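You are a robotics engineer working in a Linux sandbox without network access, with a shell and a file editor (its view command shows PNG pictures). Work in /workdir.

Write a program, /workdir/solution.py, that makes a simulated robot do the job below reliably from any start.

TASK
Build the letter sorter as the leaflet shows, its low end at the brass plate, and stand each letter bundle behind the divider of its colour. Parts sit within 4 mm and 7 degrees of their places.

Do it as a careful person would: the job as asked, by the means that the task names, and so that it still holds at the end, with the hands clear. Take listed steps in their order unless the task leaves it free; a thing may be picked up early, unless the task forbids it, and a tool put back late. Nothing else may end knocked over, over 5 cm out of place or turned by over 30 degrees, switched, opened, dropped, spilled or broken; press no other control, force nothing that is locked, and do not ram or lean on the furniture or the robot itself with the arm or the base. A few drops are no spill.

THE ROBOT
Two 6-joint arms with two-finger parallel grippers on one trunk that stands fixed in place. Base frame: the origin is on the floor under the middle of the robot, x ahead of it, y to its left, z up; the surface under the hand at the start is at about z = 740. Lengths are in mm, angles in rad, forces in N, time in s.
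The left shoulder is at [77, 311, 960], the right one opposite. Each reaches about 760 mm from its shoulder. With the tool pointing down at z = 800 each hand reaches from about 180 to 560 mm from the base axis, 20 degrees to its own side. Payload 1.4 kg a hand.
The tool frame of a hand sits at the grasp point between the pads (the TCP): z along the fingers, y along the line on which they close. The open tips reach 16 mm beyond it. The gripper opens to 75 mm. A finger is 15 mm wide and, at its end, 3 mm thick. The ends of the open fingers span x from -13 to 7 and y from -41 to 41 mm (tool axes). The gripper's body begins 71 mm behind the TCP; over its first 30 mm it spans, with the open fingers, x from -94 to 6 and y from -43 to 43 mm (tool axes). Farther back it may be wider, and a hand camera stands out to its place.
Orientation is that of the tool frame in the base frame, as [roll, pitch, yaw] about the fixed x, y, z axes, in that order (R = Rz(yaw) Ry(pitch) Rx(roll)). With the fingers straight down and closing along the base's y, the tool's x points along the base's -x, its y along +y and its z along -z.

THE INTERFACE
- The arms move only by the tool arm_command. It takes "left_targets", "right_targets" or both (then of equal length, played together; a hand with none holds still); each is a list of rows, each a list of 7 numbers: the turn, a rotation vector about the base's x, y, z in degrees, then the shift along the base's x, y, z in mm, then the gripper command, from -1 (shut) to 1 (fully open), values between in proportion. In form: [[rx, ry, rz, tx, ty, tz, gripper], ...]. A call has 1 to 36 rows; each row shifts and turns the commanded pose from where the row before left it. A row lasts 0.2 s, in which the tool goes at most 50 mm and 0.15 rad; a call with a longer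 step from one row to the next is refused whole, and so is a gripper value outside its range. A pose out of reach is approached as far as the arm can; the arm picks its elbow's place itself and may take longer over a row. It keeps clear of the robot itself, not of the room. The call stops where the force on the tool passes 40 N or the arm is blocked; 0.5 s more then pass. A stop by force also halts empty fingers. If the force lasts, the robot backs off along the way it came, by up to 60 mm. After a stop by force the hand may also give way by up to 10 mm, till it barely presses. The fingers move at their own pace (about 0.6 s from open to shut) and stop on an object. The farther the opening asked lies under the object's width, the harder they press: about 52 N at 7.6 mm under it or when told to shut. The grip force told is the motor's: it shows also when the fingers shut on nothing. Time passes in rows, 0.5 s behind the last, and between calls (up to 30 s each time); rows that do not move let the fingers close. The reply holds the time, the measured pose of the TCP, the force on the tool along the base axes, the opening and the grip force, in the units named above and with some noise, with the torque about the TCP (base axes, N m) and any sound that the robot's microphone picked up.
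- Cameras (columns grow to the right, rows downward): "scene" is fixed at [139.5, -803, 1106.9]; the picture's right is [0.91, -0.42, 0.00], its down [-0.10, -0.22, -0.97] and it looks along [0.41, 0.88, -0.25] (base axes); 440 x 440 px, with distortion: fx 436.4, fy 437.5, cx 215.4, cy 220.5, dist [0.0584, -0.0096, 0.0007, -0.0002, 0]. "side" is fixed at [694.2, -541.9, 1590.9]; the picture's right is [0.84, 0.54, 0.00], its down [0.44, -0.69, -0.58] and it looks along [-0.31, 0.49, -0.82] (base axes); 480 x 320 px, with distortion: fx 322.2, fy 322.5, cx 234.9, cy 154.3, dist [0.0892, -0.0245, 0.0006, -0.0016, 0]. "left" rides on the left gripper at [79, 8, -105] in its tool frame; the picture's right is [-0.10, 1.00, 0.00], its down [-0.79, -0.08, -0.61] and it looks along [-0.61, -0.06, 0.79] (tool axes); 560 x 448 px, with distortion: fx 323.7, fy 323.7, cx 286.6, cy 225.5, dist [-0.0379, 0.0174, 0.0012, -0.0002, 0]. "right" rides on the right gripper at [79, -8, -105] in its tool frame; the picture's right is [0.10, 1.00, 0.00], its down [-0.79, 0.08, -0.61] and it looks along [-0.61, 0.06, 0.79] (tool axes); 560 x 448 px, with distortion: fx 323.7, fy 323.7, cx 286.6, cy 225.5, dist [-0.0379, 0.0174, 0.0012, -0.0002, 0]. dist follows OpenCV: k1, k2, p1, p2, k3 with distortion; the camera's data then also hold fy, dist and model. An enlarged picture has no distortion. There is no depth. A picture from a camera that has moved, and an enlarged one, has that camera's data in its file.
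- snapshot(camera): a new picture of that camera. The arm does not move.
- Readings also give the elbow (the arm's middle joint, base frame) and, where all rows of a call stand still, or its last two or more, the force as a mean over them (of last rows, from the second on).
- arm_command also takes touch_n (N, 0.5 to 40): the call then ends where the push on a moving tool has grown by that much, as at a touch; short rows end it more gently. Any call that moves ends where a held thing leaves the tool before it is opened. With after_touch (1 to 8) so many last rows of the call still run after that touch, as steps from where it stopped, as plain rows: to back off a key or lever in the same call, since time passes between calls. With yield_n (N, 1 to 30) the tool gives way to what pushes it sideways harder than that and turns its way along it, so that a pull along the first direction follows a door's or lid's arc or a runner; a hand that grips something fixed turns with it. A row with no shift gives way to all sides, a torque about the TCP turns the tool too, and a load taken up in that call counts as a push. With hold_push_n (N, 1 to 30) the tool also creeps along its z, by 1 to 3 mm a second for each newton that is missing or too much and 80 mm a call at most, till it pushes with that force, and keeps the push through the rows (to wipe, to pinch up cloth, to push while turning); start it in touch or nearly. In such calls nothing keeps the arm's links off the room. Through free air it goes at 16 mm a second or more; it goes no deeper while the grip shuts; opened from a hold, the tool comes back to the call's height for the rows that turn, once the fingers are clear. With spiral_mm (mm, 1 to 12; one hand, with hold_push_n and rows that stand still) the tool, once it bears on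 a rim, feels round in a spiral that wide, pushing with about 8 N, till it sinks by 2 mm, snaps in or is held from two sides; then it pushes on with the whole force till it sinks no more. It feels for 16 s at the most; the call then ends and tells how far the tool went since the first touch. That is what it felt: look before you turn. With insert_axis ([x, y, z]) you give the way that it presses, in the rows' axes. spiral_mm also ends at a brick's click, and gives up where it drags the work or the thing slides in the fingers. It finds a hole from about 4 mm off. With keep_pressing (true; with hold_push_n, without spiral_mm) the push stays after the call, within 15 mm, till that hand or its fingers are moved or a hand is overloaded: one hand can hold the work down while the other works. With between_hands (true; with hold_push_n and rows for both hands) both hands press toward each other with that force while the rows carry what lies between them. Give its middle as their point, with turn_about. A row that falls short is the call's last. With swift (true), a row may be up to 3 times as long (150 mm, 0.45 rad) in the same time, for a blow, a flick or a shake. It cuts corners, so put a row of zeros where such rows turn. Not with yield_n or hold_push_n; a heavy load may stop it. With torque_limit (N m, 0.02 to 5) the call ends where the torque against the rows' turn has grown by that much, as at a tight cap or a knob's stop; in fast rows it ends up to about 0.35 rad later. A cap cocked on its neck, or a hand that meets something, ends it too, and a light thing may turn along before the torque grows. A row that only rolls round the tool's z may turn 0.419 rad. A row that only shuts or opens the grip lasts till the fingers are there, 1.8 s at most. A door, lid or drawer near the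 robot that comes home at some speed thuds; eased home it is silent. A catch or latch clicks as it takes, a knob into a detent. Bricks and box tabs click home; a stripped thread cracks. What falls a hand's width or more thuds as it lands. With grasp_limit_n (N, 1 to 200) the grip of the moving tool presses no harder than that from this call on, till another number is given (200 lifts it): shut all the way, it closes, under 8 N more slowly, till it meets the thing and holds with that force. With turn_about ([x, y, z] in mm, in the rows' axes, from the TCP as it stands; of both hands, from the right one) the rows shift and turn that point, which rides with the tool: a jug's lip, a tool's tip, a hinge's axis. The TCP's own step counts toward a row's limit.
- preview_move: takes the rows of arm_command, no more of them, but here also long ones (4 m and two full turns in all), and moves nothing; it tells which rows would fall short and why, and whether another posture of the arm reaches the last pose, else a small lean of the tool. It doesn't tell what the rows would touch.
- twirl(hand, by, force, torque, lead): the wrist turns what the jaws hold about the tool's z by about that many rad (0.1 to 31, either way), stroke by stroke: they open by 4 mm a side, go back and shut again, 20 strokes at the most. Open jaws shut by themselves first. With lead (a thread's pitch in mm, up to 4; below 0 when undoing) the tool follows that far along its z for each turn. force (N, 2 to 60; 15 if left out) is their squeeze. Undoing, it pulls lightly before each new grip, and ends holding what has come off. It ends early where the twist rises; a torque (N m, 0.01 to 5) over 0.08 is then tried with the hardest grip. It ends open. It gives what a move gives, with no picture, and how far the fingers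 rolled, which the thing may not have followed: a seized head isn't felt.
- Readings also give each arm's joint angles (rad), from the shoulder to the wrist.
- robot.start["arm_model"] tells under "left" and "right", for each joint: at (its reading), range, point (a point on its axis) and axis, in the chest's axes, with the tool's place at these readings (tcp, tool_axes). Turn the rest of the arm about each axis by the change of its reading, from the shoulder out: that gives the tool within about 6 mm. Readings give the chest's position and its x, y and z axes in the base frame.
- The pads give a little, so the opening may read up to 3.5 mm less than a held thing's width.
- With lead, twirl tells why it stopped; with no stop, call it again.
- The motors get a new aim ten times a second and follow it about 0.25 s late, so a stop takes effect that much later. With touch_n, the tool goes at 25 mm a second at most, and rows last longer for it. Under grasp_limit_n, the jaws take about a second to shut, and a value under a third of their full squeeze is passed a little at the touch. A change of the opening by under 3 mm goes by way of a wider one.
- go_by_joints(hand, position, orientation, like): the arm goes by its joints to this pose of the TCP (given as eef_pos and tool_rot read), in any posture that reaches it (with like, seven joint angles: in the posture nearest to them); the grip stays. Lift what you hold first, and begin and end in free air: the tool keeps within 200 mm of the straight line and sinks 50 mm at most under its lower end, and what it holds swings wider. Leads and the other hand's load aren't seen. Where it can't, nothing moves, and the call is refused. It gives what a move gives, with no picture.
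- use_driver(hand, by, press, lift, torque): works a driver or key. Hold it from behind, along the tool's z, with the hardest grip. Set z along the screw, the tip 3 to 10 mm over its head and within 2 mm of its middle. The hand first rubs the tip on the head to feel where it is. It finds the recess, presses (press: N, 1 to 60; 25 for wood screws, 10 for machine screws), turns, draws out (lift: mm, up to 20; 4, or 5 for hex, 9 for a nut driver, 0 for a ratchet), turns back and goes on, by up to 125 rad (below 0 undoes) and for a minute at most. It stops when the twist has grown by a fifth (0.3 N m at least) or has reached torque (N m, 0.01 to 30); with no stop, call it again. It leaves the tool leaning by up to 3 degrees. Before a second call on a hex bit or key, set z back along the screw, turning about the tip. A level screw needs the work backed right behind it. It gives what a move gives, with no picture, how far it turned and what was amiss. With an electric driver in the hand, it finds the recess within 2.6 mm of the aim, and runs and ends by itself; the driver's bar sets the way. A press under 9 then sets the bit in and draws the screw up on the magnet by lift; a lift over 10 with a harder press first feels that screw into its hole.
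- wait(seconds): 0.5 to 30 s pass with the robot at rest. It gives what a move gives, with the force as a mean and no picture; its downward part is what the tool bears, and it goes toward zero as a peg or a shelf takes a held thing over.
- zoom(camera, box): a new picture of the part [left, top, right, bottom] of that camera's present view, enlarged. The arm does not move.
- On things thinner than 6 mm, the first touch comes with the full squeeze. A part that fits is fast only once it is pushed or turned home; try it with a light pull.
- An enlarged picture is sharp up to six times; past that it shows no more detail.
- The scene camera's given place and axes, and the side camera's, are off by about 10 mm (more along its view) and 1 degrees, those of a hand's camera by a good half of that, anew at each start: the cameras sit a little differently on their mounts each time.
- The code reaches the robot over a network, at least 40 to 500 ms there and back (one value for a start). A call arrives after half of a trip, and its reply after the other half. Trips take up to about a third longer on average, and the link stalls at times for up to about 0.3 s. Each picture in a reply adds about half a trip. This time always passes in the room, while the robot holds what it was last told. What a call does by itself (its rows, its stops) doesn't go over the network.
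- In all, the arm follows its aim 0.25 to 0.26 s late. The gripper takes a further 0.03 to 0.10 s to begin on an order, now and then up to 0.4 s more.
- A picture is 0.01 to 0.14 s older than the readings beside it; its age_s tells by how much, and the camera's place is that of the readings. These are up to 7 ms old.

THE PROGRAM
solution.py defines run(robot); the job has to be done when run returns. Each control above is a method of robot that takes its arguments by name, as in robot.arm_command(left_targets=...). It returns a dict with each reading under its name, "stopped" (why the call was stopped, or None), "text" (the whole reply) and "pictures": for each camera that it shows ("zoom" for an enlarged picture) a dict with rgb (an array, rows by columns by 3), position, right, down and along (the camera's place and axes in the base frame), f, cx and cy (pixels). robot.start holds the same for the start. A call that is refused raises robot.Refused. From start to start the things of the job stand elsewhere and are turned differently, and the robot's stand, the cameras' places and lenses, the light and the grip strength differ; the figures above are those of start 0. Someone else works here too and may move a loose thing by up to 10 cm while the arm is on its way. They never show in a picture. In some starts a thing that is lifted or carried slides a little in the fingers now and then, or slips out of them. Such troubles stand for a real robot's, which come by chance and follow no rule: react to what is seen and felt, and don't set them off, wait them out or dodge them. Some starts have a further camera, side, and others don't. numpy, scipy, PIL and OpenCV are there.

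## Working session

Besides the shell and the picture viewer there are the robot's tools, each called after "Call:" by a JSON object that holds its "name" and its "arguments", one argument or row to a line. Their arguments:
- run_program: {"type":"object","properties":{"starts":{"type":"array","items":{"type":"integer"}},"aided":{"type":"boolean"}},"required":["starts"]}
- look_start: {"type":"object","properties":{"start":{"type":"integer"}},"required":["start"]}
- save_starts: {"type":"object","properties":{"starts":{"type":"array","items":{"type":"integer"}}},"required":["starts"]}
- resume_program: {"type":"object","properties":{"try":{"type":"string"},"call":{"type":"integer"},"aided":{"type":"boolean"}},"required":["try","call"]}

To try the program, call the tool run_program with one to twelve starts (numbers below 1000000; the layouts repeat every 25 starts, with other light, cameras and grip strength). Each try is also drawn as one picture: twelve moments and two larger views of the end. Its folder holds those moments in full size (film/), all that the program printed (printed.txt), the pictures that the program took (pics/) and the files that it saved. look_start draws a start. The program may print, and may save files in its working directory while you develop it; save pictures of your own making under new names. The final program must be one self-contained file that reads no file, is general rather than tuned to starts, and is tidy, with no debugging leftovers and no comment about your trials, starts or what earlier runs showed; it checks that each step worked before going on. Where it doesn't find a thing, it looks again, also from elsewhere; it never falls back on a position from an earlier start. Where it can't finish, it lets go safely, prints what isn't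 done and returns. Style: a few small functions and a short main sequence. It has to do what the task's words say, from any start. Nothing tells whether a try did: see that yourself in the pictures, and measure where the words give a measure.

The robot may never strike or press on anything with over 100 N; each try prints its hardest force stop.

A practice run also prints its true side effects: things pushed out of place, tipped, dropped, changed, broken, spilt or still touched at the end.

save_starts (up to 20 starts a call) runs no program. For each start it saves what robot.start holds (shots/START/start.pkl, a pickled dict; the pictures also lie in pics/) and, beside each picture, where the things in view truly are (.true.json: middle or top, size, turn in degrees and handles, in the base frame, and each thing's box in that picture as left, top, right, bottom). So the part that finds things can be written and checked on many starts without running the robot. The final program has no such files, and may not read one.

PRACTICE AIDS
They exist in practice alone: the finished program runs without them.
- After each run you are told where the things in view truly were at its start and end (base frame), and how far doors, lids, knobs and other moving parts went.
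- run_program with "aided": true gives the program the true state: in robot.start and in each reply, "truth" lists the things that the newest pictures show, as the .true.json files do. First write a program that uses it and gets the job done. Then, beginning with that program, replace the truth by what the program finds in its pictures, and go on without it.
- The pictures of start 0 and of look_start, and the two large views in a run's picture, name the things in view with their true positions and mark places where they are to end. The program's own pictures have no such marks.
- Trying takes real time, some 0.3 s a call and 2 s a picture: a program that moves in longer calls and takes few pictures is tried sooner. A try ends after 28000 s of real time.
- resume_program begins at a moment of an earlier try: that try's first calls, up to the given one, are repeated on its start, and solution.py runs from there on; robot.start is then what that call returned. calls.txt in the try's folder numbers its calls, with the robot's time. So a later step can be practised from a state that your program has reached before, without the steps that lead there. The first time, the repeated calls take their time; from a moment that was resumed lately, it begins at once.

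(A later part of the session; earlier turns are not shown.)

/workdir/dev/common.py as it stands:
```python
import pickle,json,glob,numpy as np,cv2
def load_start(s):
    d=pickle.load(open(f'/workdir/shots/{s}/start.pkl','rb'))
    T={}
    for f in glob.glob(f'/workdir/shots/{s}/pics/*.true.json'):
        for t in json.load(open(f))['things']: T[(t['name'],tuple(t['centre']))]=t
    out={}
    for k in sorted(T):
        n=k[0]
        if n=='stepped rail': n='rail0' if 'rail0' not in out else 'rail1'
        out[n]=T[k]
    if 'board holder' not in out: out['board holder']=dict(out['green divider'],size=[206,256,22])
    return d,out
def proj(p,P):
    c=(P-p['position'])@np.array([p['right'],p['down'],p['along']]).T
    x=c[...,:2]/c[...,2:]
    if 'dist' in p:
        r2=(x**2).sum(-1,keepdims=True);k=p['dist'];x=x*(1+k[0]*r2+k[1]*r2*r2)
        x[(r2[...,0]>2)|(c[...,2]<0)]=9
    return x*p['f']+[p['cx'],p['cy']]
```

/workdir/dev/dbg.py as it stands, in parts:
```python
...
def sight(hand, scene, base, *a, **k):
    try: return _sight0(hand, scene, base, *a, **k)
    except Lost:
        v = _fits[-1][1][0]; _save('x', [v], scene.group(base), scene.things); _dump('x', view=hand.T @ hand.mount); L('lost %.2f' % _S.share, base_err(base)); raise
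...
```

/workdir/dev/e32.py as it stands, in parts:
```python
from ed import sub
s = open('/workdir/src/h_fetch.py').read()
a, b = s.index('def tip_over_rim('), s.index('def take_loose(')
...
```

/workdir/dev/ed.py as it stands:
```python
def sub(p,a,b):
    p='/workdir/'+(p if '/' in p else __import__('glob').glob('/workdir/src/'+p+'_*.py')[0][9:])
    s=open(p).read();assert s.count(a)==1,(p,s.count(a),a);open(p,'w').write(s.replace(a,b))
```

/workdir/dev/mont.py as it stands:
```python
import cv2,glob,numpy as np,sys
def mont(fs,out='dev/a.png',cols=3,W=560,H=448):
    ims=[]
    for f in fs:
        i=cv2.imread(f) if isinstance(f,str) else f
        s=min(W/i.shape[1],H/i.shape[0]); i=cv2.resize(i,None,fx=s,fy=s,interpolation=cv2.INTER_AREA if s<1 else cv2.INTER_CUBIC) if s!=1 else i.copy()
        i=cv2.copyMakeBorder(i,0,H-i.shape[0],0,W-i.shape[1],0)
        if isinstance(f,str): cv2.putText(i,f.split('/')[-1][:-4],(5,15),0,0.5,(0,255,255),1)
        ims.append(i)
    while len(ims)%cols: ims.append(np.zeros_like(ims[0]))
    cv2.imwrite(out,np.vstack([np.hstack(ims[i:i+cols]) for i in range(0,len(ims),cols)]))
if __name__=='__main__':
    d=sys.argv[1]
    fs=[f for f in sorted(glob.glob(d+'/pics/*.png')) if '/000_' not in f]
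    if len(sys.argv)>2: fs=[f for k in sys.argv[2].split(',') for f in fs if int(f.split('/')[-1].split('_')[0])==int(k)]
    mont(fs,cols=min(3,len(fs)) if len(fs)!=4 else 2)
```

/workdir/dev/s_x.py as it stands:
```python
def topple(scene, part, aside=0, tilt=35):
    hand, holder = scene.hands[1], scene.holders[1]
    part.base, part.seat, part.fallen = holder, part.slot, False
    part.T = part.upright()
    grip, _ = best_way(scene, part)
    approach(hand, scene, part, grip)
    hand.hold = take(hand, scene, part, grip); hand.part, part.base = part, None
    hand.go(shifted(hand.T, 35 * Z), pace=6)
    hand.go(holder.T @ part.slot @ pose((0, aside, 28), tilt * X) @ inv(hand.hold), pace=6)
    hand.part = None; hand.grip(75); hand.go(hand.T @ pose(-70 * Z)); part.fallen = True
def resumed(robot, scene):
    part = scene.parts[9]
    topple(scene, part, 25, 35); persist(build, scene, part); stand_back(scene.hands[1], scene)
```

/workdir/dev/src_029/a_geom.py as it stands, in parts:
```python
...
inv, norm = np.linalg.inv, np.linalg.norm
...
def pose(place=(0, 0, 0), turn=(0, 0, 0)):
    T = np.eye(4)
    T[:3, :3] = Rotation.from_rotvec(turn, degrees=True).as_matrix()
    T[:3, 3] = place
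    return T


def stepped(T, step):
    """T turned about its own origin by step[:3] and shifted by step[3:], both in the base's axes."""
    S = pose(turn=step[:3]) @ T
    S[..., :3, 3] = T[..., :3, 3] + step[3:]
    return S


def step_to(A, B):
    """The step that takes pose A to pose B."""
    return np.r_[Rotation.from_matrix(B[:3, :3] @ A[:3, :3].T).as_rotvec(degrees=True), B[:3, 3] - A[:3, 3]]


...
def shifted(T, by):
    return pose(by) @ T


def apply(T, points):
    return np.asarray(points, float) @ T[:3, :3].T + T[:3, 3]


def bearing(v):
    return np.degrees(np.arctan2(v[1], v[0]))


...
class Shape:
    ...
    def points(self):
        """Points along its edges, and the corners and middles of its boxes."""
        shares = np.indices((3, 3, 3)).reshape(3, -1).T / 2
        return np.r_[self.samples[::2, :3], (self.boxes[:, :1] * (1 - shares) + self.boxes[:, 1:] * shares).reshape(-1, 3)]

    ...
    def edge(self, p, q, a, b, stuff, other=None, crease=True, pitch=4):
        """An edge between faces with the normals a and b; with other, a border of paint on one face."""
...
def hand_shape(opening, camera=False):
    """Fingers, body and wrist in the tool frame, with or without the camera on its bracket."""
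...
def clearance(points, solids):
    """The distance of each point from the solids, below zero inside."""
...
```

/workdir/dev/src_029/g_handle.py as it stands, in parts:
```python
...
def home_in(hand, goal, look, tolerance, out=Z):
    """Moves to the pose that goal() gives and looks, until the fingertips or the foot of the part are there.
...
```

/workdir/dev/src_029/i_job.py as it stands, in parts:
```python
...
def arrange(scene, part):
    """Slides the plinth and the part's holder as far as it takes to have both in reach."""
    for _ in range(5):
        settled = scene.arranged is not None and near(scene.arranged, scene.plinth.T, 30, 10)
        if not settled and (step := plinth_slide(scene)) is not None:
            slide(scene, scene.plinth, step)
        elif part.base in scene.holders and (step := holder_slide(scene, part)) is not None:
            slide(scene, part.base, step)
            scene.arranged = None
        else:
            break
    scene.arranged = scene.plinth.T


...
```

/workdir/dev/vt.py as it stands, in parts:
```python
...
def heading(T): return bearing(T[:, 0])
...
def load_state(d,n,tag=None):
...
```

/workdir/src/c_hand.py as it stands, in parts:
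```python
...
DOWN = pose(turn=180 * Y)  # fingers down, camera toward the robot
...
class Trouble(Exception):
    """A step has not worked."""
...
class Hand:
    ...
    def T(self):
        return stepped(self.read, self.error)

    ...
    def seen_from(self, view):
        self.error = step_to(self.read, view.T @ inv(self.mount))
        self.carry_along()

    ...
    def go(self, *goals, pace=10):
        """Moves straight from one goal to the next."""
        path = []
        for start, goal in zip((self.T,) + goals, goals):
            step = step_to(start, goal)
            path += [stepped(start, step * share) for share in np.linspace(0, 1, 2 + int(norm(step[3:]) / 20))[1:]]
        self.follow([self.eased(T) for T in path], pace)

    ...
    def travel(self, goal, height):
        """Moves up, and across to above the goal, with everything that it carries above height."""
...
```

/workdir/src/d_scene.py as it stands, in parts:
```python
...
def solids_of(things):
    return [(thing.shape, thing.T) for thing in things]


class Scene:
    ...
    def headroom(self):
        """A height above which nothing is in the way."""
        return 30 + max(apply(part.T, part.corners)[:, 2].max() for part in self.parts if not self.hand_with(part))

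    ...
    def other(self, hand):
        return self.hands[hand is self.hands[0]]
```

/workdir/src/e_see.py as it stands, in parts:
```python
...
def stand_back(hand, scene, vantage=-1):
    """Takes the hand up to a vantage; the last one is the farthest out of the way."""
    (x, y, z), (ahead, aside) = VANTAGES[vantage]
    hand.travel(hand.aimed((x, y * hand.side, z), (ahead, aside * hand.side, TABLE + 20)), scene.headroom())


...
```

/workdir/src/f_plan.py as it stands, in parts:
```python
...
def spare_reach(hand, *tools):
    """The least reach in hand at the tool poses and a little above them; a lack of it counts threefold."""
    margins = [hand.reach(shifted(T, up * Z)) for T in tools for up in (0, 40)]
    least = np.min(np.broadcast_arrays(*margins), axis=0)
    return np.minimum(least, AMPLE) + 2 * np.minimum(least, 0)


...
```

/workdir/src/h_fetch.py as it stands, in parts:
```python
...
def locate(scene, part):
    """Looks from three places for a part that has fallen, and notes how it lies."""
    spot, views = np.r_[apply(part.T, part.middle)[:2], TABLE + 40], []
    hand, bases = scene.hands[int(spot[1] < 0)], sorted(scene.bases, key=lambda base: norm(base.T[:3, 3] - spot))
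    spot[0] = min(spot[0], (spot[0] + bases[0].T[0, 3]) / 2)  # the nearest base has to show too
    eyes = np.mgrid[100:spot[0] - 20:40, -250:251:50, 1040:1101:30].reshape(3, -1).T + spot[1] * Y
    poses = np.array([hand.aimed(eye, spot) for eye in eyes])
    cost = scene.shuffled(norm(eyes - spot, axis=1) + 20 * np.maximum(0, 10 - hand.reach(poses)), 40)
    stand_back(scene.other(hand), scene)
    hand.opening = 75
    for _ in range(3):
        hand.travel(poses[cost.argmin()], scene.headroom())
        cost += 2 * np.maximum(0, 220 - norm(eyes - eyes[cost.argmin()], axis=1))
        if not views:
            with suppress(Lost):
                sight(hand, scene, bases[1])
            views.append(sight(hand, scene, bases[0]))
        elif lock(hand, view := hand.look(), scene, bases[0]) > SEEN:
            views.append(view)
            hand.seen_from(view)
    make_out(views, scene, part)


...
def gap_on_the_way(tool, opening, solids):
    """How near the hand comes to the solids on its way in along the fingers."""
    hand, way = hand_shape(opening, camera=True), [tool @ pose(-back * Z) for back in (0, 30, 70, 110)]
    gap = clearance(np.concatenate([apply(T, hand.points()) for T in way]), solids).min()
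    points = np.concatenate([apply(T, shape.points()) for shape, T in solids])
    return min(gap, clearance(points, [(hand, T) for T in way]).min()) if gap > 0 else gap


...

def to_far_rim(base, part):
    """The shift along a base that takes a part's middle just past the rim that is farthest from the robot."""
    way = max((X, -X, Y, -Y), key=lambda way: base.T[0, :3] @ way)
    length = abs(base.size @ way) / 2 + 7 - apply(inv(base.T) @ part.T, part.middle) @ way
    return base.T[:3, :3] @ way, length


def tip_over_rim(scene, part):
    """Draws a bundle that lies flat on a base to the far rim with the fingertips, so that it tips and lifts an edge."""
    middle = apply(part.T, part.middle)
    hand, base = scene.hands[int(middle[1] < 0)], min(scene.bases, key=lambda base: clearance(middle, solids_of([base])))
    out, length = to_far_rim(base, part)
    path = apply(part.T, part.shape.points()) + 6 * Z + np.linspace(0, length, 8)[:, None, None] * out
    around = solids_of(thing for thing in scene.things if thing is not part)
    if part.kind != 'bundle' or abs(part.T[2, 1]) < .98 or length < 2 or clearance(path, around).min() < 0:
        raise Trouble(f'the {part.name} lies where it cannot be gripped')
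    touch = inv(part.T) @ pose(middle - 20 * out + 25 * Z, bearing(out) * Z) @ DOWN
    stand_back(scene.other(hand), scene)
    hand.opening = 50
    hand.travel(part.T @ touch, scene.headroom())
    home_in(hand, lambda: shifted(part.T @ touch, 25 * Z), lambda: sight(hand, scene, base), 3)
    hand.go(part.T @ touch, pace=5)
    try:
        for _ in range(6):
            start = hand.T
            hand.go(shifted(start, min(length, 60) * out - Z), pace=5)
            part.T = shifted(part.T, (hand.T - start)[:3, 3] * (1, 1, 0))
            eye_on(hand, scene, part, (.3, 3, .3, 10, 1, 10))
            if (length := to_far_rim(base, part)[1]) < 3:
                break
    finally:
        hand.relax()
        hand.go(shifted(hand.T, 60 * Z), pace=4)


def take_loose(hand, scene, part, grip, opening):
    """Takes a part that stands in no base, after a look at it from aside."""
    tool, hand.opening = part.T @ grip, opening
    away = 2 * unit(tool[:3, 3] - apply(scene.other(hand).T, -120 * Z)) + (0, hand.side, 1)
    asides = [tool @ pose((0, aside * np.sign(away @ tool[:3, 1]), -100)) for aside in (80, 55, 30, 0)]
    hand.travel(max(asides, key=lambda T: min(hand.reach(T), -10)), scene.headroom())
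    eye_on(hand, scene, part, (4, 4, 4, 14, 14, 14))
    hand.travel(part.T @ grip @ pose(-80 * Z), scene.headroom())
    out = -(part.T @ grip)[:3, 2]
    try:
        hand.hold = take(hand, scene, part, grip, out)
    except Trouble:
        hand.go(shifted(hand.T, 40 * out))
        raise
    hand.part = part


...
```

```bash
cd /workdir/dev; cat vt.py | head -60; ls ../runs/030_start127/st_39* ../runs/030_start127/st_47*; cat ../runs/030_start127/printed.txt | head -40
```

```text
import sys,time,os; sys.path.insert(0,'/workdir/dev')
from common import load_start,json,glob,pickle
from mont import mont
for f in sorted(glob.glob('/workdir/src/[a-z]_*.py')): exec(compile(open(f).read() if 'a_geom' in f else open(f).read(),f,'exec'))
np.set_printoptions(precision=2,suppress=True,linewidth=160,legacy='1.25')
def heading(T): return bearing(T[:, 0])
def load_pic(f):
    p=json.load(open(f.replace('.png','.json')));p['rgb']=cv2.imread(f)[...,::-1]
    return p
def true_poses(s):
    d,T=load_start(s%25)
    return [on_table(*T[n]['centre'][:2],T[n]['yaw']) for n in ('board holder','letter holder','sorter plinth')]
def overlay(view,things,solids,k=2):
    im=cv2.resize(np.clip(view.rgb[...,::-1],0,255).astype(np.uint8),None,fx=k,fy=k,interpolation=cv2.INTER_CUBIC)
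    for t in things:
        s=visible_edges(view,t.shape,t.T,[(o.shape,o.T) for o in solids])
        if not len(s): continue
        off,st,g,w=edge_candidates(view,s,4)
        ok=((abs(off)<1.3)&(st>.15)).any(1)
        for u,o in zip((view.project(s[:,:3])+.5)*k-.5,ok): cv2.circle(im,tuple(np.round(u*4).astype(int)),4,(0,255,0) if o else (255,0,255),-1,8,2)
    return im
class Still:
    def __init__(s,st,f=None): s.start,_=load_start(st%25);s.f=f
    def zoom(s,camera,box): return dict(pictures=dict(zoom=load_pic(s.f)))
def rundir(d):
    return d if os.path.isdir(d) else sorted(glob.glob('/workdir/runs/*_start%s'%d))[-1]
def pic_of(d,n):
    z=[int(l.split()[0]) for l in open(d+'/calls.txt') if 'zoom' in l]
    return sorted(glob.glob(d+'/pics/*_zoom.png'),key=lambda f:int(f.split('/')[-1].split('_')[0]))[z.index(n)]
def load_state(d,n,tag=None):
    d=rundir(str(d));f=sorted(glob.glob(d+'/st_%03d_%s.pkl'%(n,tag or '*')))[0];S=pickle.load(open(f,'rb'))
    sc=Scene(Still(int(d.split('start')[-1])));by={t.name:t for t in sc.things}
    for t in sc.things: t.T,t.base,t.seat=S['T'][t.name],by.get(S['base'][t.name]),S['seat'][t.name]
    for h in sc.hands:
        H=S['hands'][h.name];h.read,h.mount,h.balance,h.width,h.hold,h.part=H['read'],H['mount'],H['balance'],H['width'],H['hold'],by.get(H['part'])
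        h.error=step_to(h.read,H['T']);h.shape=hand_shape(h.width)
    views=[]
    Ts=S['views'] if 'views' in S else [S['view']]
    for k,T in zip(range(n-len(Ts)+1,n+1),Ts):
        p=load_pic(pic_of(d,k));h=min(sc.hands,key=lambda h:norm((h.T@h.mount)[:3,3]-T[:3,3]))
        v=View(p,T,h.balance,[(h.shape,inv(h.mount))]);v.hand=h;v.pic=p;views.append(v)
    return sc,views,S,by
def residuals(view,thing,solids,radius=5):
    "per model edge: middle, direction, n, median px offset, px per mm along the local axes"
    s=visible_edges(view,thing.shape,thing.T,[(o.shape,o.T) for o in solids])
    if not len(s): return []
    off,st,g,w=edge_candidates(view,s,radius);loc=apply(inv(thing.T),s[:,:3]);d=s[:,3:6]@thing.T[:3,:3];g=g@thing.T[:3,:3]
    foot=loc-(loc*d).sum(1,keepdims=True)*d;key=np.round(np.c_[foot,d*10],1)+0.;out=[]
    for k in np.unique(key,axis=0):
        m=(key==k).all(1)&(st[:,0]>.1)
        if m.sum()>2: out.append((k[:3],k[3:]/10,m.sum(),np.median(off[m,0]),np.median(st[m,0]),g[m].mean(0)))
    return out
def load_M(d,n):
    S=pickle.load(open(d+'/st_%03d_M.pkl'%n,'rb'))
    sc=Scene(Still(int(d.split('start')[-1])));by={t.name:t for t in sc.things}
    for t in sc.things: t.T,t.base,t.seat=S['T'][t.name],by.get(S['base'][t.name]),S['seat'][t.name]
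    for t in sc.parts: t.place=S['place'][t.name]
    for h in sc.hands:
        H=S['hands'][h.name];h.read,h.mount=H['read'],H['mount'];h.error=step_to(h.read,H['T'])
    sc.front=S['front'];views=[]
../runs/030_start127/st_391_s.pkl
../runs/030_start127/st_392_w.pkl
../runs/030_start127/st_394_s.pkl
../runs/030_start127/st_395_w.pkl
../runs/030_start127/st_398_s.pkl
../runs/030_start127/st_475_s.pkl
../runs/030_start127/st_478_s.pkl
Trouble: the first rail has not gone in.
Trouble: the first rail has not gone in.
Trouble: the first rail has not gone in.
The sorter is built and filled.
calls 669 t 1630.3 cpu 375
```

View /workdir/runs/030_start127/film.png

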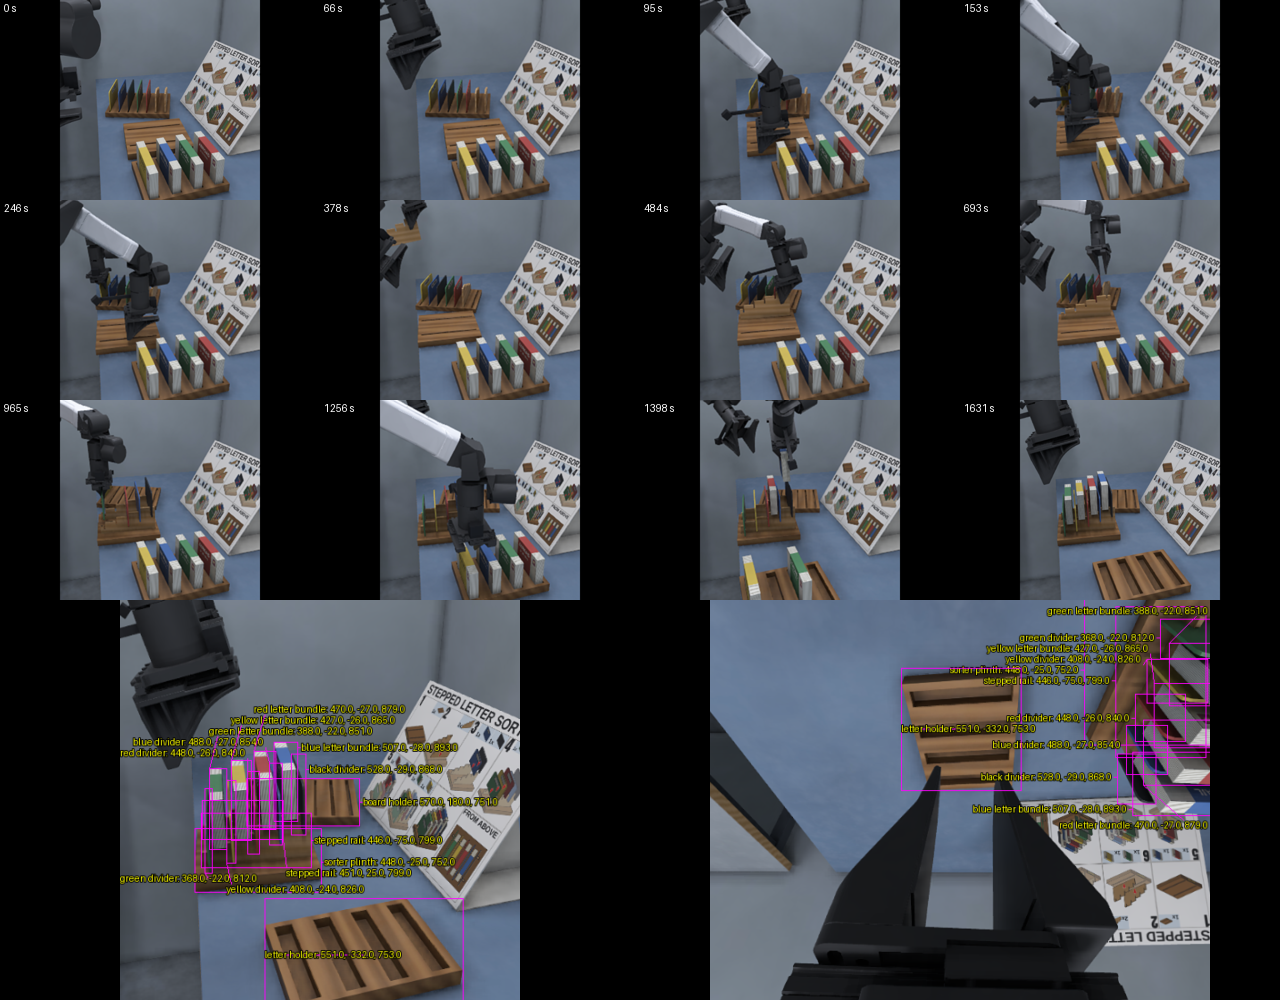

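```bash
cd /workdir/dev; cat > t34.py <<'E'
from vt import *
sc,views,S,by=load_state('/workdir/runs/030_start127',398)
sc.front=S['front'];h=sc.holders[0];h.dragged=S['dragged'][h.name]
print(h.T[:2,3],heading(h.T),sc.plinth.T[:2,3],heading(sc.plinth.T),h.dragged)
rim=h.shape.samples[::3,:3]*(1,1,0)+10*Z
others=solids_of(o for o in sc.bases if o is not h)
for gap in (10,4,0):
  for turn in (-20,-10,0,10,20):
    best=(999,)
    for x in range(-20,90,5):
      for y in range(-100,0,5):
        g=clearance(apply(stepped(h.T,np.array((0,0,turn,x,y,0.))),rim),others).min()
        if g>=gap: best=min(best,(round(norm(h.dragged+(x,y,0))),x,y))
    print(gap,turn,best,end=' | ')
  print()
E
python3 t34.py
```

```text
[492.51 242.54] -108.93526538794772 [448.63 -23.22] -93.25399803727441 [-38.06  97.01  -0.  ]
10 -20 (70, 85, -45) | 10 -10 (57, 70, -50) | 10 0 (47, 60, -55) | 10 10 (39, 50, -60) | 10 20 (47, 35, -50) | 
4 -20 (63, 80, -50) | 4 -10 (50, 55, -50) | 4 0 (41, 55, -60) | 4 10 (33, 45, -65) | 4 20 (42, 35, -55) | 
0 -20 (56, 75, -55) | 0 -10 (43, 60, -60) | 0 0 (34, 50, -65) | 0 10 (28, 45, -70) | 0 20 (37, 35, -60) | 
```

```bash
cd /workdir; for d in runs/0*_start*; do if grep -q DROP $d/printed.txt 2>/dev/null; then inj=$(grep -c 'def _inject\|INJECT\|_drop' $d/solution.py); echo "$d inj=$inj $(grep DROP $d/printed.txt | sed 's/array//; s/  */ /g' | cut -c1-70 | tr '\n' ';') => $(grep -e 'Not in' -e 'built and' $d/printed.txt | cut -c1-40)"; fi; done | tail -70; cat dev/drops.py | head -30
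```

```text
runs/020_start14 inj=0 DROP 216 [('green divider', ([437., 265., 831.]))] stopped in row 12 ; => 
runs/020_start18 inj=0 DROP 123 [('blue divider', ([362., 181., 830.]))] stopped in row 15 ; => 
runs/023_start1 inj=0 PRACTICE DROP 113 second rail; => 
runs/023_start13 inj=0 PRACTICE DROP 84 first rail;PRACTICE DROP 201 red divider;PRACTICE DROP 323 yellow divider;PRACTICE DROP 408 red bundle;PRACTICE DROP 477 green bundle; => 
runs/023_start15 inj=0 PRACTICE DROP 105 second rail;PRACTICE DROP 202 red divider;PRACTICE DROP 295 yellow divider;PRACTICE DROP 358 red bundle; => 
runs/023_start16 inj=0 PRACTICE DROP 137 second rail;PRACTICE DROP 196 black divider;PRACTICE DROP 339 yellow divider; => 
runs/024_start13 inj=0 PRACTICE DROP 41 blue bundle;PRACTICE DROP 59 green bundle;PRACTICE DROP 77 red bundle;PRACTICE DROP 95 yellow bundle;PRACTICE DROP 113 second rail; => 
runs/024_start15 inj=0 PRACTICE DROP 41 blue bundle;PRACTICE DROP 59 green bundle;PRACTICE DROP 77 red bundle;PRACTICE DROP 95 yellow bundle;PRACTICE DROP 116 second rail; => 
runs/024_start17 inj=0 PRACTICE DROP 41 blue bundle;PRACTICE DROP 59 green bundle;PRACTICE DROP 77 red bundle;PRACTICE DROP 119 yellow bundle;PRACTICE DROP 139 second rail; => 
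runs/024_start19 inj=0 PRACTICE DROP 27 blue bundle;PRACTICE DROP 68 green bundle;PRACTICE DROP 86 red bundle;PRACTICE DROP 128 yellow bundle;PRACTICE DROP 146 second rail;PRACTICE DROP 227 first rail; => 
runs/026_start49 inj=0 DROP 210 [('yellow divider', ([345., 196., 832.]))] stopped in row 12 ; => The sorter is built and filled.
runs/027_start50 inj=0 DROP 184 [('second rail', ([502., 205., 835.]))] stopped in row 10 ;DROP 503 [('blue bundle', ([ 464., -274., 847.]))] stopped in row 8 (; => The sorter is built and filled.
runs/028_start93 inj=0 DROP 64 [('first rail', ([375., 40., 915.]))] stopped in row 13 ; => The sorter is built and filled.
runs/029_start103 inj=0 PRACTICE DROP 113 black divider row 5 of 33; => Not in place: black divider, blue divide
runs/029_start107 inj=0 PRACTICE DROP 139 blue divider row 20 of 22;PRACTICE DROP 357 green bundle row 19 of 26; => Not in place: green bundle, yellow bundl
runs/029_start109 inj=0 PRACTICE DROP 189 red divider row 13 of 22;PRACTICE DROP 322 blue bundle row 21 of 24; => Not in place: blue bundle, green bundle,
runs/029_start110 inj=0 PRACTICE DROP 185 green divider row 10 of 24;PRACTICE DROP 337 blue bundle row 17 of 24; => Not in place: blue bundle, green bundle,
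runs/029_start118 inj=0 PRACTICE DROP 185 green divider row 20 of 34; => Not in place: green divider, yellow divi
runs/029_start119 inj=0 PRACTICE DROP 184 red divider row 15 of 24; => Not in place: red divider, green divider
runs/029_start121 inj=0 PRACTICE DROP 271 yellow divider row 15 of 25; => Not in place: yellow divider, red bundle
runs/029_start124 inj=0 PRACTICE DROP 49 first rail row 4 of 21;PRACTICE DROP 202 red divider row 23 of 34; => Not in place: red divider, green divider
runs/030_start134 inj=0 DROP 65 [('first rail', ([318., -12., 915.]))] stopped in row 9 (; => The sorter is built and filled.
runs/030_start135 inj=0 DROP 313 [('green bundle', ([ 472., -287., 846.]))] stopped in row 9 (; => Not in place: green bundle, yellow bundl
# ---- practice drops
_put0 = put
_D = SimpleNamespace(done=set(), rng=None, which=None)
def put(hand, scene):
    part = hand.part
    if _D.rng is None:
        _D.rng = np.random.default_rng(int(abs(scene.plinth.T[0, 3] * 1000)))
        _D.which = DROP_PLAN(_D.rng)
    i = scene.parts.index(part)
    if i in _D.which and i not in _D.done:
        _D.done.add(i)
        top = hand.raised(hand.T, scene.headroom())
        way = unit((scene.plinth.T[:3, 3] - hand.T[:3, 3]) * (1, 1, 0))
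        hand.go(top, pace=30)
        step = np.r_[_D.rng.normal(0, 1, 3) * (.5, .5, 2), way * _D.rng.uniform(2, 14) + _D.rng.normal(0, 4, 3) * (1, 1, 0)]
        hand.opening = hand.width + 8
        try: hand.command([step] * 3)
        finally: hand.opening = 0
        hand.grip(0)
        print('PRACTICE DROP', _S.n, part.name); L('PRACTICE DROP', part.name)
        raise Trouble('dropped')
    return _put0(hand, scene)
def DROP_PLAN(rng): return [0, 1, 2 + int(rng.integers(0, 3)), 5 + int(rng.integers(0, 2)), 7, 8, 9, 10]
```

```bash
cd /workdir/dev; cat ed.py; grep -v -e ' follow ' -e ' grip ' ../runs/034_start135/log.txt | cut -c1-200 | tail -42
```

```text
def sub(p,a,b):
    p='/workdir/'+(p if '/' in p else __import__('glob').glob('/workdir/src/'+p+'_*.py')[0][9:])
    s=open(p).read();assert s.count(a)==1,(p,s.count(a),a);open(p,'w').write(s.replace(a,b))
444 1095  recover
444 1095  build green bundle
444 1095   retrieve
444 1095    locate
447 1130     lost 0.12 err [20 12.7] -2.0
447 1130     !! sight the plinth is not where it was
448 1130     sight r letter 0.84 (8 9) e [-1.9 -2.3 -6.3 -8 52.4 2.3] err [1.8 52.6] -4.1
452 1138     make_out 3
452 1138     make_out None mid [558 -290.9 768.4] y [3.8 -1.8 9.1] z [-8.2 3.8 4.2] true [561.0, -334.0, 769.0] tilt 65
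452 1138    best_fetch -inf right at [-52 0 14] z [-3 0 9] y [0 10 0] slant 0.0 open 40 world at [605.5 -255.7 755.5] z [-6 7 4] y [4 -2 9] [-7 120 30 96]
452 1138    tip_over_rim
452 1138     !! tip_over_rim the green bundle lies where it cannot be gripped
452 1138    !! retrieve the green bundle lies where it cannot be gripped
452 1138   !! build the green bundle lies where it cannot be gripped
452 1138  recover
452 1138  build green bundle
452 1138   retrieve
452 1138    locate
455 1170     lost 0.00 err [20 12.7] -2.0
455 1170     !! sight the plinth is not where it was
456 1170     sight r letter 0.80 (8 0) e [-2.3 -2.4 -6.8 -3.8 61.5 1.3] err [1.7 63.2] -4.8
460 1182     make_out 2
460 1182     make_out None mid [557.2 -281.5 768.6] y [-3.8 1.8 -9.1] z [-8.2 3.9 4.2] true [561.0, -334.0, 769.0] tilt 65
460 1182    best_fetch -inf right at [-52 0 14] z [-3 0 9] y [0 10 0] slant 0.0 open 40 world at [560.2 -340.6 755.9] z [-9 1 4] y [-4 2 -9] [-12 114 -14 -85]
460 1182    tip_over_rim
460 1182     !! tip_over_rim the green bundle lies where it cannot be gripped
460 1182    !! retrieve the green bundle lies where it cannot be gripped
460 1182   !! build the green bundle lies where it cannot be gripped
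460 1182  recover
460 1182  build green bundle
460 1182   retrieve
460 1182    locate
463 1215     sight r plinth 0.80 (4 6 8 9 7 0 0 0 0 8) e [-2.2 -2.5 -6.5 -19.2 64 1.9] err [15.4 71.3] -4.6
464 1215     sight r letter 0.88 (8 9) e [-2.3 -2.2 -6.5 -19.7 63.9 4.3] err [-8.1 67.9] -4.4
468 1224     make_out 3
468 1224     make_out None mid [548 -276.2 768.7] y [3.7 -1.8 9.1] z [-8.3 3.9 4.1] true [561.0, -334.0, 769.0] tilt 65
468 1224    best_fetch -inf right at [-52 0 14] z [-3 0 9] y [0 10 0] slant 0.0 open 40 world at [595.7 -241.2 756.1] z [-6 7 4] y [4 -2 9] [-6 122 31 97]
468 1224    tip_over_rim
468 1224     !! tip_over_rim the green bundle lies where it cannot be gripped
468 1224    !! retrieve the green bundle lies where it cannot be gripped
468 1224   !! build the green bundle lies where it cannot be gripped
468 1224  Traceback (most recent call last): File "solution.py", line 1826, in run try: _run(Spy(robot)) ~~~~^^^^^^^^^^^^ File "solution.py", line 1870, in _run resumed(robot, _restore(robot)) ~~~~~~~
```

```bash
cd /workdir; cat src/b_vision.py
```

```text
# ---------------------------------------------------------------- fitting shapes to pictures

def camera_pose(picture):
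    T = pose(picture['position'])
    T[:3, :3] = Rotation.from_matrix(np.c_[picture['right'], picture['down'], picture['along']]).as_matrix()
    return T


def tint(rgb):
    logs = np.log(rgb + 4)
    return logs[..., [0, 2]] - logs[..., [1]]


def likeness(rgb, stuff):
    """How much colours look like the stuff (an index into STUFF), from 0 to 1."""
    model = np.array(list(TINTS.values()), np.float32)[stuff]
    return np.exp(-.5 * (((tint(rgb) - model[..., :2]) / model[..., 2:]) ** 2).sum(-1))


class View:
    """An undistorted picture with the pose T of its camera, and the solids that ride on the camera."""

    def __init__(self, picture, T, balance=1, riders=()):
        self.rgb = cv2.GaussianBlur(picture['rgb'].astype(np.float32), (0, 0), .6) * np.float32(balance)
        self.f, self.centre, self.T = picture['f'], np.array([picture['cx'], picture['cy']]), T
        self.size, self.riders = np.array(self.rgb.shape[1::-1]), riders

    def project(self, points):
        local = apply(inv(self.T), points)
        return local[..., :2] / np.maximum(local[..., 2:], 1) * self.f + self.centre

    def inside(self, pixels):
        return ((pixels > 3) & (pixels < self.size - 4)).all(-1)

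    def hidden(self, points, solids):
        return pierced(self.T[:3, 3], points, [(shape, self.T @ T) for shape, T in self.riders] + solids)

    def coarse(self):
        """For cells of four pixels square: their likeness to each stuff, and their points at a depth of 1 mm."""
        small = cv2.resize(self.rgb, self.size // 4, interpolation=cv2.INTER_AREA)
        pixels = np.indices(small.shape[:2]).reshape(2, -1).T[:, ::-1] * 4 + 1.5
        points = apply(self.T, np.c_[(pixels - self.centre) / self.f, np.ones(len(pixels))])
        return np.stack([likeness(small, stuff).ravel() for stuff in range(len(STUFF))]), points

    def cells(self, points):
        """The coarse cells that show the points; for those outside the picture, the last cell."""
        pixels = self.project(points)
        return np.where(self.inside(pixels), pixels.astype(int) // 4 @ (1, self.size[0] // 4), -1)

    def colours(self, pixels):
        pixels = pixels.astype(np.float32)
        return cv2.remap(self.rgb, pixels[..., 0], pixels[..., 1], cv2.INTER_LINEAR, borderMode=cv2.BORDER_REPLICATE)


def visible_edges(view, shape, T, solids):
    """The edge samples of a shape at T that the view should show, in the base frame."""
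    s = shape.samples.copy()
    s[:, :3] = apply(T, s[:, :3])
    s[:, 3:12] = (s[:, 3:12].reshape(-1, 3) @ T[:3, :3].T).reshape(-1, 9)
    grazing = np.where((s[:, 6:9] == s[:, 9:12]).all(1, keepdims=True), .2, .05)
    facing = np.einsum('nfk,nk->nf', s[:, 6:12].reshape(-1, 2, 3), unit(view.T[:3, 3] - s[:, :3])) > grazing
    keep = facing.any(1) & (~facing.all(1) | (s[:, 14] > 0)) & view.inside(view.project(s[:, :3]))
    keep[keep] = ~view.hidden(s[keep, :3], solids)
    return np.c_[s[keep], facing[keep]]


def edge_candidates(view, s, radius):
    """Across each sample: the offsets (px) and strengths of the likeliest edges, and px per mm of motion."""
    pixel = view.project(s[:, :3])
    along = view.project(s[:, :3] + s[:, 3:6]) - pixel
    length, along = norm(along, axis=1) * s[:, 15], unit(along)
    across = along[:, ::-1] * (1, -1)
    line = pixel[:, None] + np.arange(-radius - 4, radius + 5)[:, None] * across[:, None]
    rgb = sum(view.colours(line + k * along[:, None]) for k in (-1, 0, 1)) / 3
    change = rgb[:, 3:-1] - rgb[:, 1:-3]
    slope = np.sqrt(change.mean(-1) ** 2 + 4 * change.var(-1))
    before, here, after = slope[:, 1:-3], slope[:, 2:-2], slope[:, 3:-1]
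    peak = (here > before) & (here >= after) & view.inside(line[:, 4:-4])
    offset = np.arange(-radius, radius + 1) + .5 * (before - after) / np.minimum(before - 2 * here + after, -1e-6)
    side_a, side_b = rgb[:, 6:-2], rgb[:, 2:-6]
    contrast = (here / (rgb[:, 4:-4].mean(-1) + 15)) ** 2
    strength = peak * contrast / (contrast + .008)
    stuff, facing = s[:, 12:14].astype(int), s[:, 16:18] > 0
    for face, (near, far) in enumerate(((side_a, rgb[:, 8:]), (side_b, rgb[:, :-8]))):
        alike = np.maximum(likeness(near, stuff[:, [face]]), .7 * likeness(far, stuff[:, [face]]))
        strength *= np.where(facing[:, [face]], .1 + .9 * alike, 1)
    # Between two faces of one colour, the one that faces upward is the brighter.
    upward = np.where(facing.all(1), s[:, 8] - s[:, 11], (facing[:, 0] & (s[:, 8] > .6)) * 1. - (facing[:, 1] & (s[:, 11] > .6)))
    darker = (side_a - side_b).sum(-1) * (upward * (abs(upward) > .5))[:, None] < 0
    strength *= np.where(darker & (norm(tint(side_a) - tint(side_b), axis=-1) < .25), .2, 1)
    best = np.argsort(-strength, axis=1)[:, :min(8, 2 + radius // 3)]
    gradient = np.stack([((view.project(s[:, :3] + .01 * axis) - pixel) * across).sum(1) * 100 for axis in (X, Y, Z)], 1)
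    offset = np.take_along_axis(np.where(peak, offset, 1e3), best, 1)
    return offset, np.take_along_axis(strength, best, 1), gradient, np.minimum(length / 4, 1)


def motion_rows(points, gradient, T):
    """Px of edge motion per degree and mm that the pose T, which carries the points, moves in its own axes."""
    return np.c_[np.radians(np.cross(points - T[:3, 3], gradient)) @ T[:3, :3], gradient @ T[:3, :3]]


def solve(J, offset, strength, weight, stiffness, pull, starts, widths):
    """The step that best lays the samples on candidate edges, searched from many starts with narrowing windows."""
    steps = starts
    for width in widths:
        miss = offset - (steps @ J.T)[..., None]
        match = strength / (1 + (miss / width) ** 2) ** 2
        choice = match.argmax(-1)[..., None]
        miss, match = (np.take_along_axis(v, choice, -1)[..., 0] for v in (miss, match))
        score = match @ weight - .1 * (((steps @ stiffness) - 2 * pull) * steps).sum(1)
        w = match * weight / max(1, width / 2) ** 2
        normal = (J.T * w[:, None]) @ J + stiffness
        steps = steps + np.linalg.solve(normal, ((w * miss) @ J + pull - steps @ stiffness)[..., None])[..., 0]
    return steps[score.argmax()]


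def own_step(T, other):
    """The turn and shift from T to the other pose, in T's own axes."""
    return step_to(np.eye(4), inv(T) @ other)


def belief_terms(free, beliefs):
    """Normal equations of the beliefs: (thing, expected pose, spread, what it rides on or None)."""
    stiffness, pull = np.zeros((6 * len(free),) * 2), np.zeros(6 * len(free))
    for thing, expected, spread, carrier in beliefs:
        rows = np.zeros((6, len(free), 6))
        rows[:, free.index(thing)] = np.eye(6)
        if carrier in free:
            R, lever = expected[:3, :3].T, np.radians(np.cross(np.eye(3), expected[:3, 3])).T
            rows[:, free.index(carrier)] = -np.block([[R, 0 * R], [R @ lever, R]])
        rows = rows.reshape(6, -1) / np.c_[list(spread)]
        stiffness += rows.T @ rows
        pull += rows.T @ (own_step(thing.T, expected if carrier is None else carrier.T @ expected) / spread)
    return stiffness, pull


def fit(views, things, solids, beliefs, radii):
    """Moves the views and things that the beliefs name until the things' edges lie on those in the pictures.

    One round for each search radius (px). Notes each thing's share of matched edges, and returns that of all.
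    """
    free = list(dict.fromkeys(belief[0] for belief in beliefs))
    random, blocks = np.random.default_rng(0), []
    for thing in things:
        thing.share = 0
    for radius in radii:
        blocks, owner = [], []
        for view in views:
            for index, thing in enumerate(things):
                s = visible_edges(view, thing.shape, thing.T, [(solid.shape, solid.T) for solid in solids])
                if len(s):
                    offset, strength, gradient, weight = edge_candidates(view, s, radius)
                    J = np.zeros((len(s), len(free), 6))
                    for mover, sign in ((thing, 1), (view, -1)):
                        if mover in free:
                            J[:, free.index(mover)] = sign * motion_rows(s[:, :3], gradient, mover.T)
                    blocks.append((J.reshape(len(s), -1), offset, strength, weight))
                    owner += [index] * len(s)
        if not blocks:
            break
        J, offset, strength, weight = (np.concatenate(column) for column in zip(*blocks))
        stiffness, pull = belief_terms(free, beliefs)
        starts, some, widths = np.zeros((1, len(pull))), slice(None), [2.5, 2, 1.5, 1.5, 1.5, 1.5]
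        if radius > 5:
            spread = inv(stiffness + J.T @ J / len(J) / (radius / 3) ** 2)
            starts = random.multivariate_normal(starts[0], spread, 4 * radius) * np.c_[np.linspace(0, 1.3, 4 * radius)]
            some = slice(None, None, 1 + len(J) // 600)
            widths = list(np.geomspace(radius / 5 + 1, 2, 9)) + [2, 2]
        step = solve(J[some], offset[some], strength[some], weight[some], stiffness, pull, starts, widths)
        for mover, own in zip(free, step.reshape(-1, 6)):
            mover.T = mover.T @ pose(own[3:], own[:3])
    if not blocks:
        return 0
    matched = ((abs(offset - (J @ step)[:, None]) < 1.3) & (strength > .15)).any(1) * weight
    hits, counts = (np.bincount(owner, values, len(things)) for values in (matched, weight))
    for thing, share in zip(things, hits / (counts + 3)):
        thing.share = share
    return hits.sum() / (counts.sum() + 10)


def place_all(movers, poses):
    for mover, T in zip(movers, poses):
        mover.T = T


def best_fit(views, things, solids, belief, *rounds):
    """Fits the one mover of the belief with each list of radii in turn, till most edges match, and keeps the best."""
    mover, trials = belief[0], []
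    start = mover.T
    for radii in rounds:
        mover.T = start
        trials.append((fit(views, things, solids, [belief], radii), mover.T))
        if trials[-1][0] > .85:
            break
    share, mover.T = max(trials, key=lambda trial: trial[0])
    return share
```

```bash
cd /workdir/dev; cat > e33.py <<'E'
from ed import sub
import re
p='/workdir/src/h_fetch.py'; s=open(p).read()
a=s.index('def to_far_rim'); b=s.index('def take_loose')
s=s[:a]+'''def push_to_rim(scene, part):
    """Pushes a bundle that lies flat on a base toward the far rim, where it tips over and so lifts an edge."""
    middle = apply(part.T, part.middle)
    hand, base = scene.hands[int(middle[1] < 0)], min(scene.bases, key=lambda base: clearance(middle, solids_of([base])))
    way = max((X, -X, Y, -Y), key=lambda way: base.T[0, :3] @ way)
    out, length = base.T[:3, :3] @ way, abs(base.size @ way) / 2 + 4 - apply(inv(base.T), middle) @ way
    path = apply(part.T, part.shape.points()) + 6 * Z + np.linspace(0, length, 8)[:, None, None] * out
    around, fingers = solids_of(thing for thing in scene.things if thing is not part), hand_shape(0).points()
    starts = [pose(middle - back * out - 4 * Z, (bearing(out) + turn) * Z) @ DOWN @ pose(turn=lean * X) @ pose(-16 * Z)
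              for lean in (0, 6, -6, 12, -12) for back in range(90, 50, -2) for turn in (90, -90)]
    gaps = np.array([clearance(apply(T, fingers), solids_of([part])).min() for T in starts])
    usable = [i for i, T in enumerate(starts) if 3 < gaps[i] < 9 and gap_on_the_way(T, 0, around) > 3]
    if part.kind != 'bundle' or abs(part.T[2, 1]) < .98 or clearance(path, around).min() < 0 or not usable:
        raise Trouble(f'the {part.name} lies where it cannot be gripped')
    best = max(usable, key=lambda i: spare_reach(hand, starts[i]))
    length = np.clip(length if length < 50 else length - 30, 3, 70)  # the last push is a short one
    start, end = (inv(base.T) @ shifted(starts[best], far * out) for far in (0, gaps[best] + length))
    stand_back(scene.other(hand), scene)
    hand.opening = 0
    hand.travel(base.T @ start, scene.headroom())
    home_in(hand, lambda: shifted(base.T @ start, 30 * Z), lambda: sight(hand, scene, base), 2)
    hand.go(base.T @ start, pace=5)
    for _ in range(8):
        sight(hand, scene, base)
        if (left := step_to(hand.T, base.T @ end)[3:]) @ out < 1.5:
            break
        hand.go(shifted(hand.T, left * min(.8, 25 / norm(left))), pace=4)
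    part.T = shifted(part.T, length * out)
    hand.go(shifted(hand.T, 60 * Z - 5 * out), pace=6)


'''+s[b:]
s=s.replace('''    for _ in range(3):
        locate(scene, part)''','''    for _ in range(5):
        locate(scene, part)''').replace('tip_over_rim(scene, part)','push_to_rim(scene, part)')
s=s.replace('''            views.append(view)
            hand.seen_from(view)
''','''            views.append(view)
''')
open(p,'w').write(s)
sub('dev/dbg.py','tip_over_rim','push_to_rim')
E
python3 e33.py; cd ..; python3 dev/mkres.py runs/030_start135 321 dev/s_x.py; grep -n 'make_out None' runs/03[0-4]_start135/log.txt | cut -c1-200 | head -20
```

```text
1865 solution.py
runs/030_start135/st_321_m.pkl
runs/030_start135/log.txt:394:321  628     make_out None mid [443.6 -271.1 776.9] y [0.1 0.1 10] z [-9.3 3.7 0]
runs/030_start135/log.txt:409:329  667     make_out None mid [445.3 -274 777.2] y [0 0.1 10] z [-9.3 3.8 -0]
runs/030_start135/log.txt:425:337  709     make_out None mid [442.7 -274 776.5] y [-0.1 0 10] z [-9.3 3.8 -0.1]
runs/030_start135/log.txt:440:345  749     make_out None mid [445.2 -271.1 776.9] y [0 0 10] z [-9.2 3.9 -0]
runs/030_start135/log.txt:455:353  794     make_out None mid [447.8 -267.6 776.9] y [0 -0.1 10] z [-9.2 4 0]
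runs/030_start135/log.txt:470:361  840     make_out None mid [450.6 -260.9 777.3] y [0.1 0 10] z [-9.1 4.1 0]
runs/030_start135/log.txt:486:369  888     make_out None mid [440.8 -253.1 777] y [0 -0.1 10] z [-9.1 4.1 0]
runs/030_start135/log.txt:502:377  932     make_out None mid [451.9 -246.9 777] y [0.1 0.1 10] z [-9.1 4.1 0.1]
runs/030_start135/log.txt:518:385  975     make_out None mid [439.6 -243.8 777] y [0 0 10] z [-9.1 4.1 0]
runs/030_start135/log.txt:534:393 1021     make_out None mid [438.7 -238.1 777.1] y [0.1 0.1 10] z [-9.1 4.2 0]
runs/030_start135/log.txt:550:401 1064     make_out None mid [433.5 -233.4 776.9] y [-0.1 -0.1 10] z [-9 4.3 -0]
runs/032_start135/log.txt:21:339  668   make_out None mid [444.6 -279.1 777.1] y [-0.1 0 10] z [-9.2 3.9 -0.1]
runs/033_start135/log.txt:26:341  671     make_out None mid [442.9 -276 776.8] y [0.1 0.1 10] z [-9.2 3.9 0] true [437.0, -277.0, 777.0] tilt 90
runs/034_start135/log.txt:25:341  671     make_out None mid [445 -280.2 777.1] y [-0.1 0 10] z [-9.2 3.9 -0.1] true [437.0, -278.0, 777.0] tilt 90
runs/034_start135/log.txt:55:362  743     make_out None mid [499.6 -298.6 776.5] y [0 0.1 -10] z [-9.2 3.9 0] true [488.0, -300.0, 777.0] tilt 90
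runs/034_start135/log.txt:84:381  812     make_out None mid [511.4 -291.7 776.5] y [0 0 -10] z [-9.1 4.2 0] true [499.0, -304.0, 777.0] tilt 90
runs/034_start135/log.txt:117:404  882     make_out None mid [578.3 -314 768.7] y [-3.9 1.6 -9.1] z [-8.4 3.5 4.2] true [561.0, -334.0, 769.0] tilt 65
runs/034_start135/log.txt:134:412  925     make_out None mid [574.9 -313.3 768.4] y [3.8 -1.7 9.1] z [-8.4 3.5 4.2] true [561.0, -334.0, 769.0] tilt 65
runs/034_start135/log.txt:152:420  969     make_out None mid [571.8 -309.1 768.2] y [3.8 -1.6 9.1] z [-8.3 3.6 4.1] true [561.0, -334.0, 769.0] tilt 65
runs/034_start135/log.txt:170:428 1011     make_out None mid [567.4 -306.1 768.7] y [-3.8 1.7 -9.1] z [-8.3 3.7 4.2] true [561.0, -334.0, 769.0] tilt 65
```

Call:
{"name": "resume_program", "arguments": {
  "try": "030_start135",
  "call": 321,
  "aided": true
}}

```text
start 135: the program ran to its end; ended at 1163 s after 108 calls; force stops 0; side effects: none; picture: runs/035_start135/film.png
truly, at the start (base frame, mm): sorter plinth middle [451.0, 5.0, 752.0], turned -113.0 degrees; stepped rail middle [488.0, 264.0, 797.0], turned -106.0 degrees; stepped rail middle [524.0, 254.0, 797.0], turned -106.0 degrees; green divider middle [417.0, 285.0, 794.0], turned -106.0 degrees; yellow divider middle [311.0, 315.0, 794.0], turned -106.0 degrees; red divider middle [453.0, 275.0, 794.0], turned -106.0 degrees; blue divider middle [346.0, 305.0, 794.0], turned -106.0 degrees; black divider middle [382.0, 295.0, 794.0], turned -106.0 degrees; green letter bundle middle [467.0, -289.0, 793.0], turned -111.0 degrees; yellow letter bundle middle [359.0, -248.0, 793.0], turned -111.0 degrees; red letter bundle middle [522.0, -309.0, 793.0], turned -111.0 degrees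; blue letter bundle middle [413.0, -269.0, 793.0], turned -111.0 degrees; board holder middle [417.0, 285.0, 751.0], turned -106.0 degrees; letter holder middle [440.0, -279.0, 753.0], turned -111.0 degrees
truly, at the end (base frame, mm): sorter plinth middle [365.0, -13.0, 752.0], turned -105.0 degrees; stepped rail middle [352.0, -62.0, 799.0], turned -15.0 degrees; stepped rail middle [378.0, 35.0, 799.0], turned -15.0 degrees; green divider middle [288.0, 7.0, 812.0], turned -105.0 degrees; yellow divider middle [326.0, -3.0, 826.0], turned -105.0 degrees; red divider middle [365.0, -14.0, 840.0], turned -105.0 degrees; blue divider middle [403.0, -23.0, 854.0], turned -105.0 degrees; black divider middle [442.0, -33.0, 868.0], turned -105.0 degrees; green letter bundle middle [437.0, -279.0, 777.0], turned -111.0 degrees; yellow letter bundle middle [359.0, -248.0, 793.0], turned -111.0 degrees; red letter bundle middle [382.0, -19.0, 879.0], turned -105.0 degrees; blue letter bundle middle [424.0, -30.0, 893.0], turned -106.0 degrees; board holder middle [417.0, 285.0, 751.0], turned -106.0 degrees; letter holder middle [440.0, -279.0, 753.0], turned -111.0 degrees
Trouble: the green bundle lies where it cannot be gripped.
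Trouble: the green bundle lies where it cannot be gripped.
Trouble: the green bundle lies where it cannot be gripped.
Trouble: the green bundle lies where it cannot be gripped.
Trouble: the green bundle lies where it cannot be gripped.
Trouble: the green bundle lies where it cannot be gripped.
Trouble: the green bundle lies where it cannot be gripped.
Trouble: the green bundle lies where it cannot be gripped.
Trouble: the green bundle lies where it cannot be gripped.
Trouble: the green bundle lies where it cannot be gripped.
Trouble: the green bundle lies where it cannot be gripped.
Trouble: the green bundle lies where it cannot be gripped.
>.Trouble: the green bundle lies where it cannot be gripped

calls 429 t 1162.8 cpu 383
```

```bash
cd /workdir/dev; ls ../runs/035_start135/st_*_m.pkl | head -3; grep -v -e ' follow ' -e ' grip ' ../runs/035_start135/log.txt | cut -c1-180 | sed -n 14,40p; sed -n 60,70p vt.py
```

```text
../runs/035_start135/st_341_m.pkl
../runs/035_start135/st_349_m.pkl
../runs/035_start135/st_357_m.pkl
341  670    push_to_rim
341  670     !! push_to_rim the green bundle lies where it cannot be gripped
341  670    !! retrieve the green bundle lies where it cannot be gripped
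341  670   !! build the green bundle lies where it cannot be gripped
341  670  recover
341  670  build green bundle
341  670   retrieve
341  670    locate
344  705     lost 0.00 err [15 4.8] -2.1
344  705     !! sight the plinth is not where it was
345  705     sight r letter 0.79 (7 9) e [-2.4 -3 -3.8 4.3 0.8 0.8] err [4.5 1] -2.1
349  716     make_out 3
349  716     make_out None mid [440.8 -277.6 777] y [0 -0.1 10] z [-9.2 3.9 0.1] true [437.0, -279.0, 777.0] tilt 90
349  716    best_fetch -inf right at [-52 0 14] z [-3 0 9] y [0 10 0] slant 0.0 open 40 world at [489.6 -241.7 777.2] z [-7 7 0] y [0 0 10] [-1 95 38 94]
349  716    push_to_rim
349  716     !! push_to_rim the green bundle lies where it cannot be gripped
349  716    !! retrieve the green bundle lies where it cannot be gripped
349  716   !! build the green bundle lies where it cannot be gripped
349  716  recover
349  716  build green bundle
349  716   retrieve
349  716    locate
352  750     sight r plinth 0.79 (9 0 6 6 5 9 0 6 9 8) e [-2 -2.4 -3.8 3.4 1.4 2] err [13.4 1.3] -2.3
353  750     sight r letter 0.83 (8 9) e [-1.9 -3 -3.9 4.4 1.6 1.8] err [6.1 -0.6] -1.8
357  760     make_out 3
357  760     make_out None mid [442.4 -279.1 777.5] y [0 0.1 -10] z [-9.2 3.8 0] true [437.0, -279.0, 777.0] tilt 90
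357  760    best_fetch -inf right at [-52 0 14] z [-3 0 9] y [0 10 0] slant 0.0 open 40 world at [451 -339.1 776.9] z [-10 0 0] y [0 0 -10] [-8 93 -10 -88]
    sc.front=S['front'];views=[]
    for rgb,f,c,T,r in pickle.load(open(d+'/views_%03d.pkl'%n,'rb')):
        v=View(dict(rgb=rgb,f=f,cx=c[0],cy=c[1]),T);v.rgb=rgb.astype(np.float32);sh=Shape();sh.boxes=r[0];v.riders=[(sh,r[1])];views.append(v)
    return sc,views,S,by[S['part']]
```

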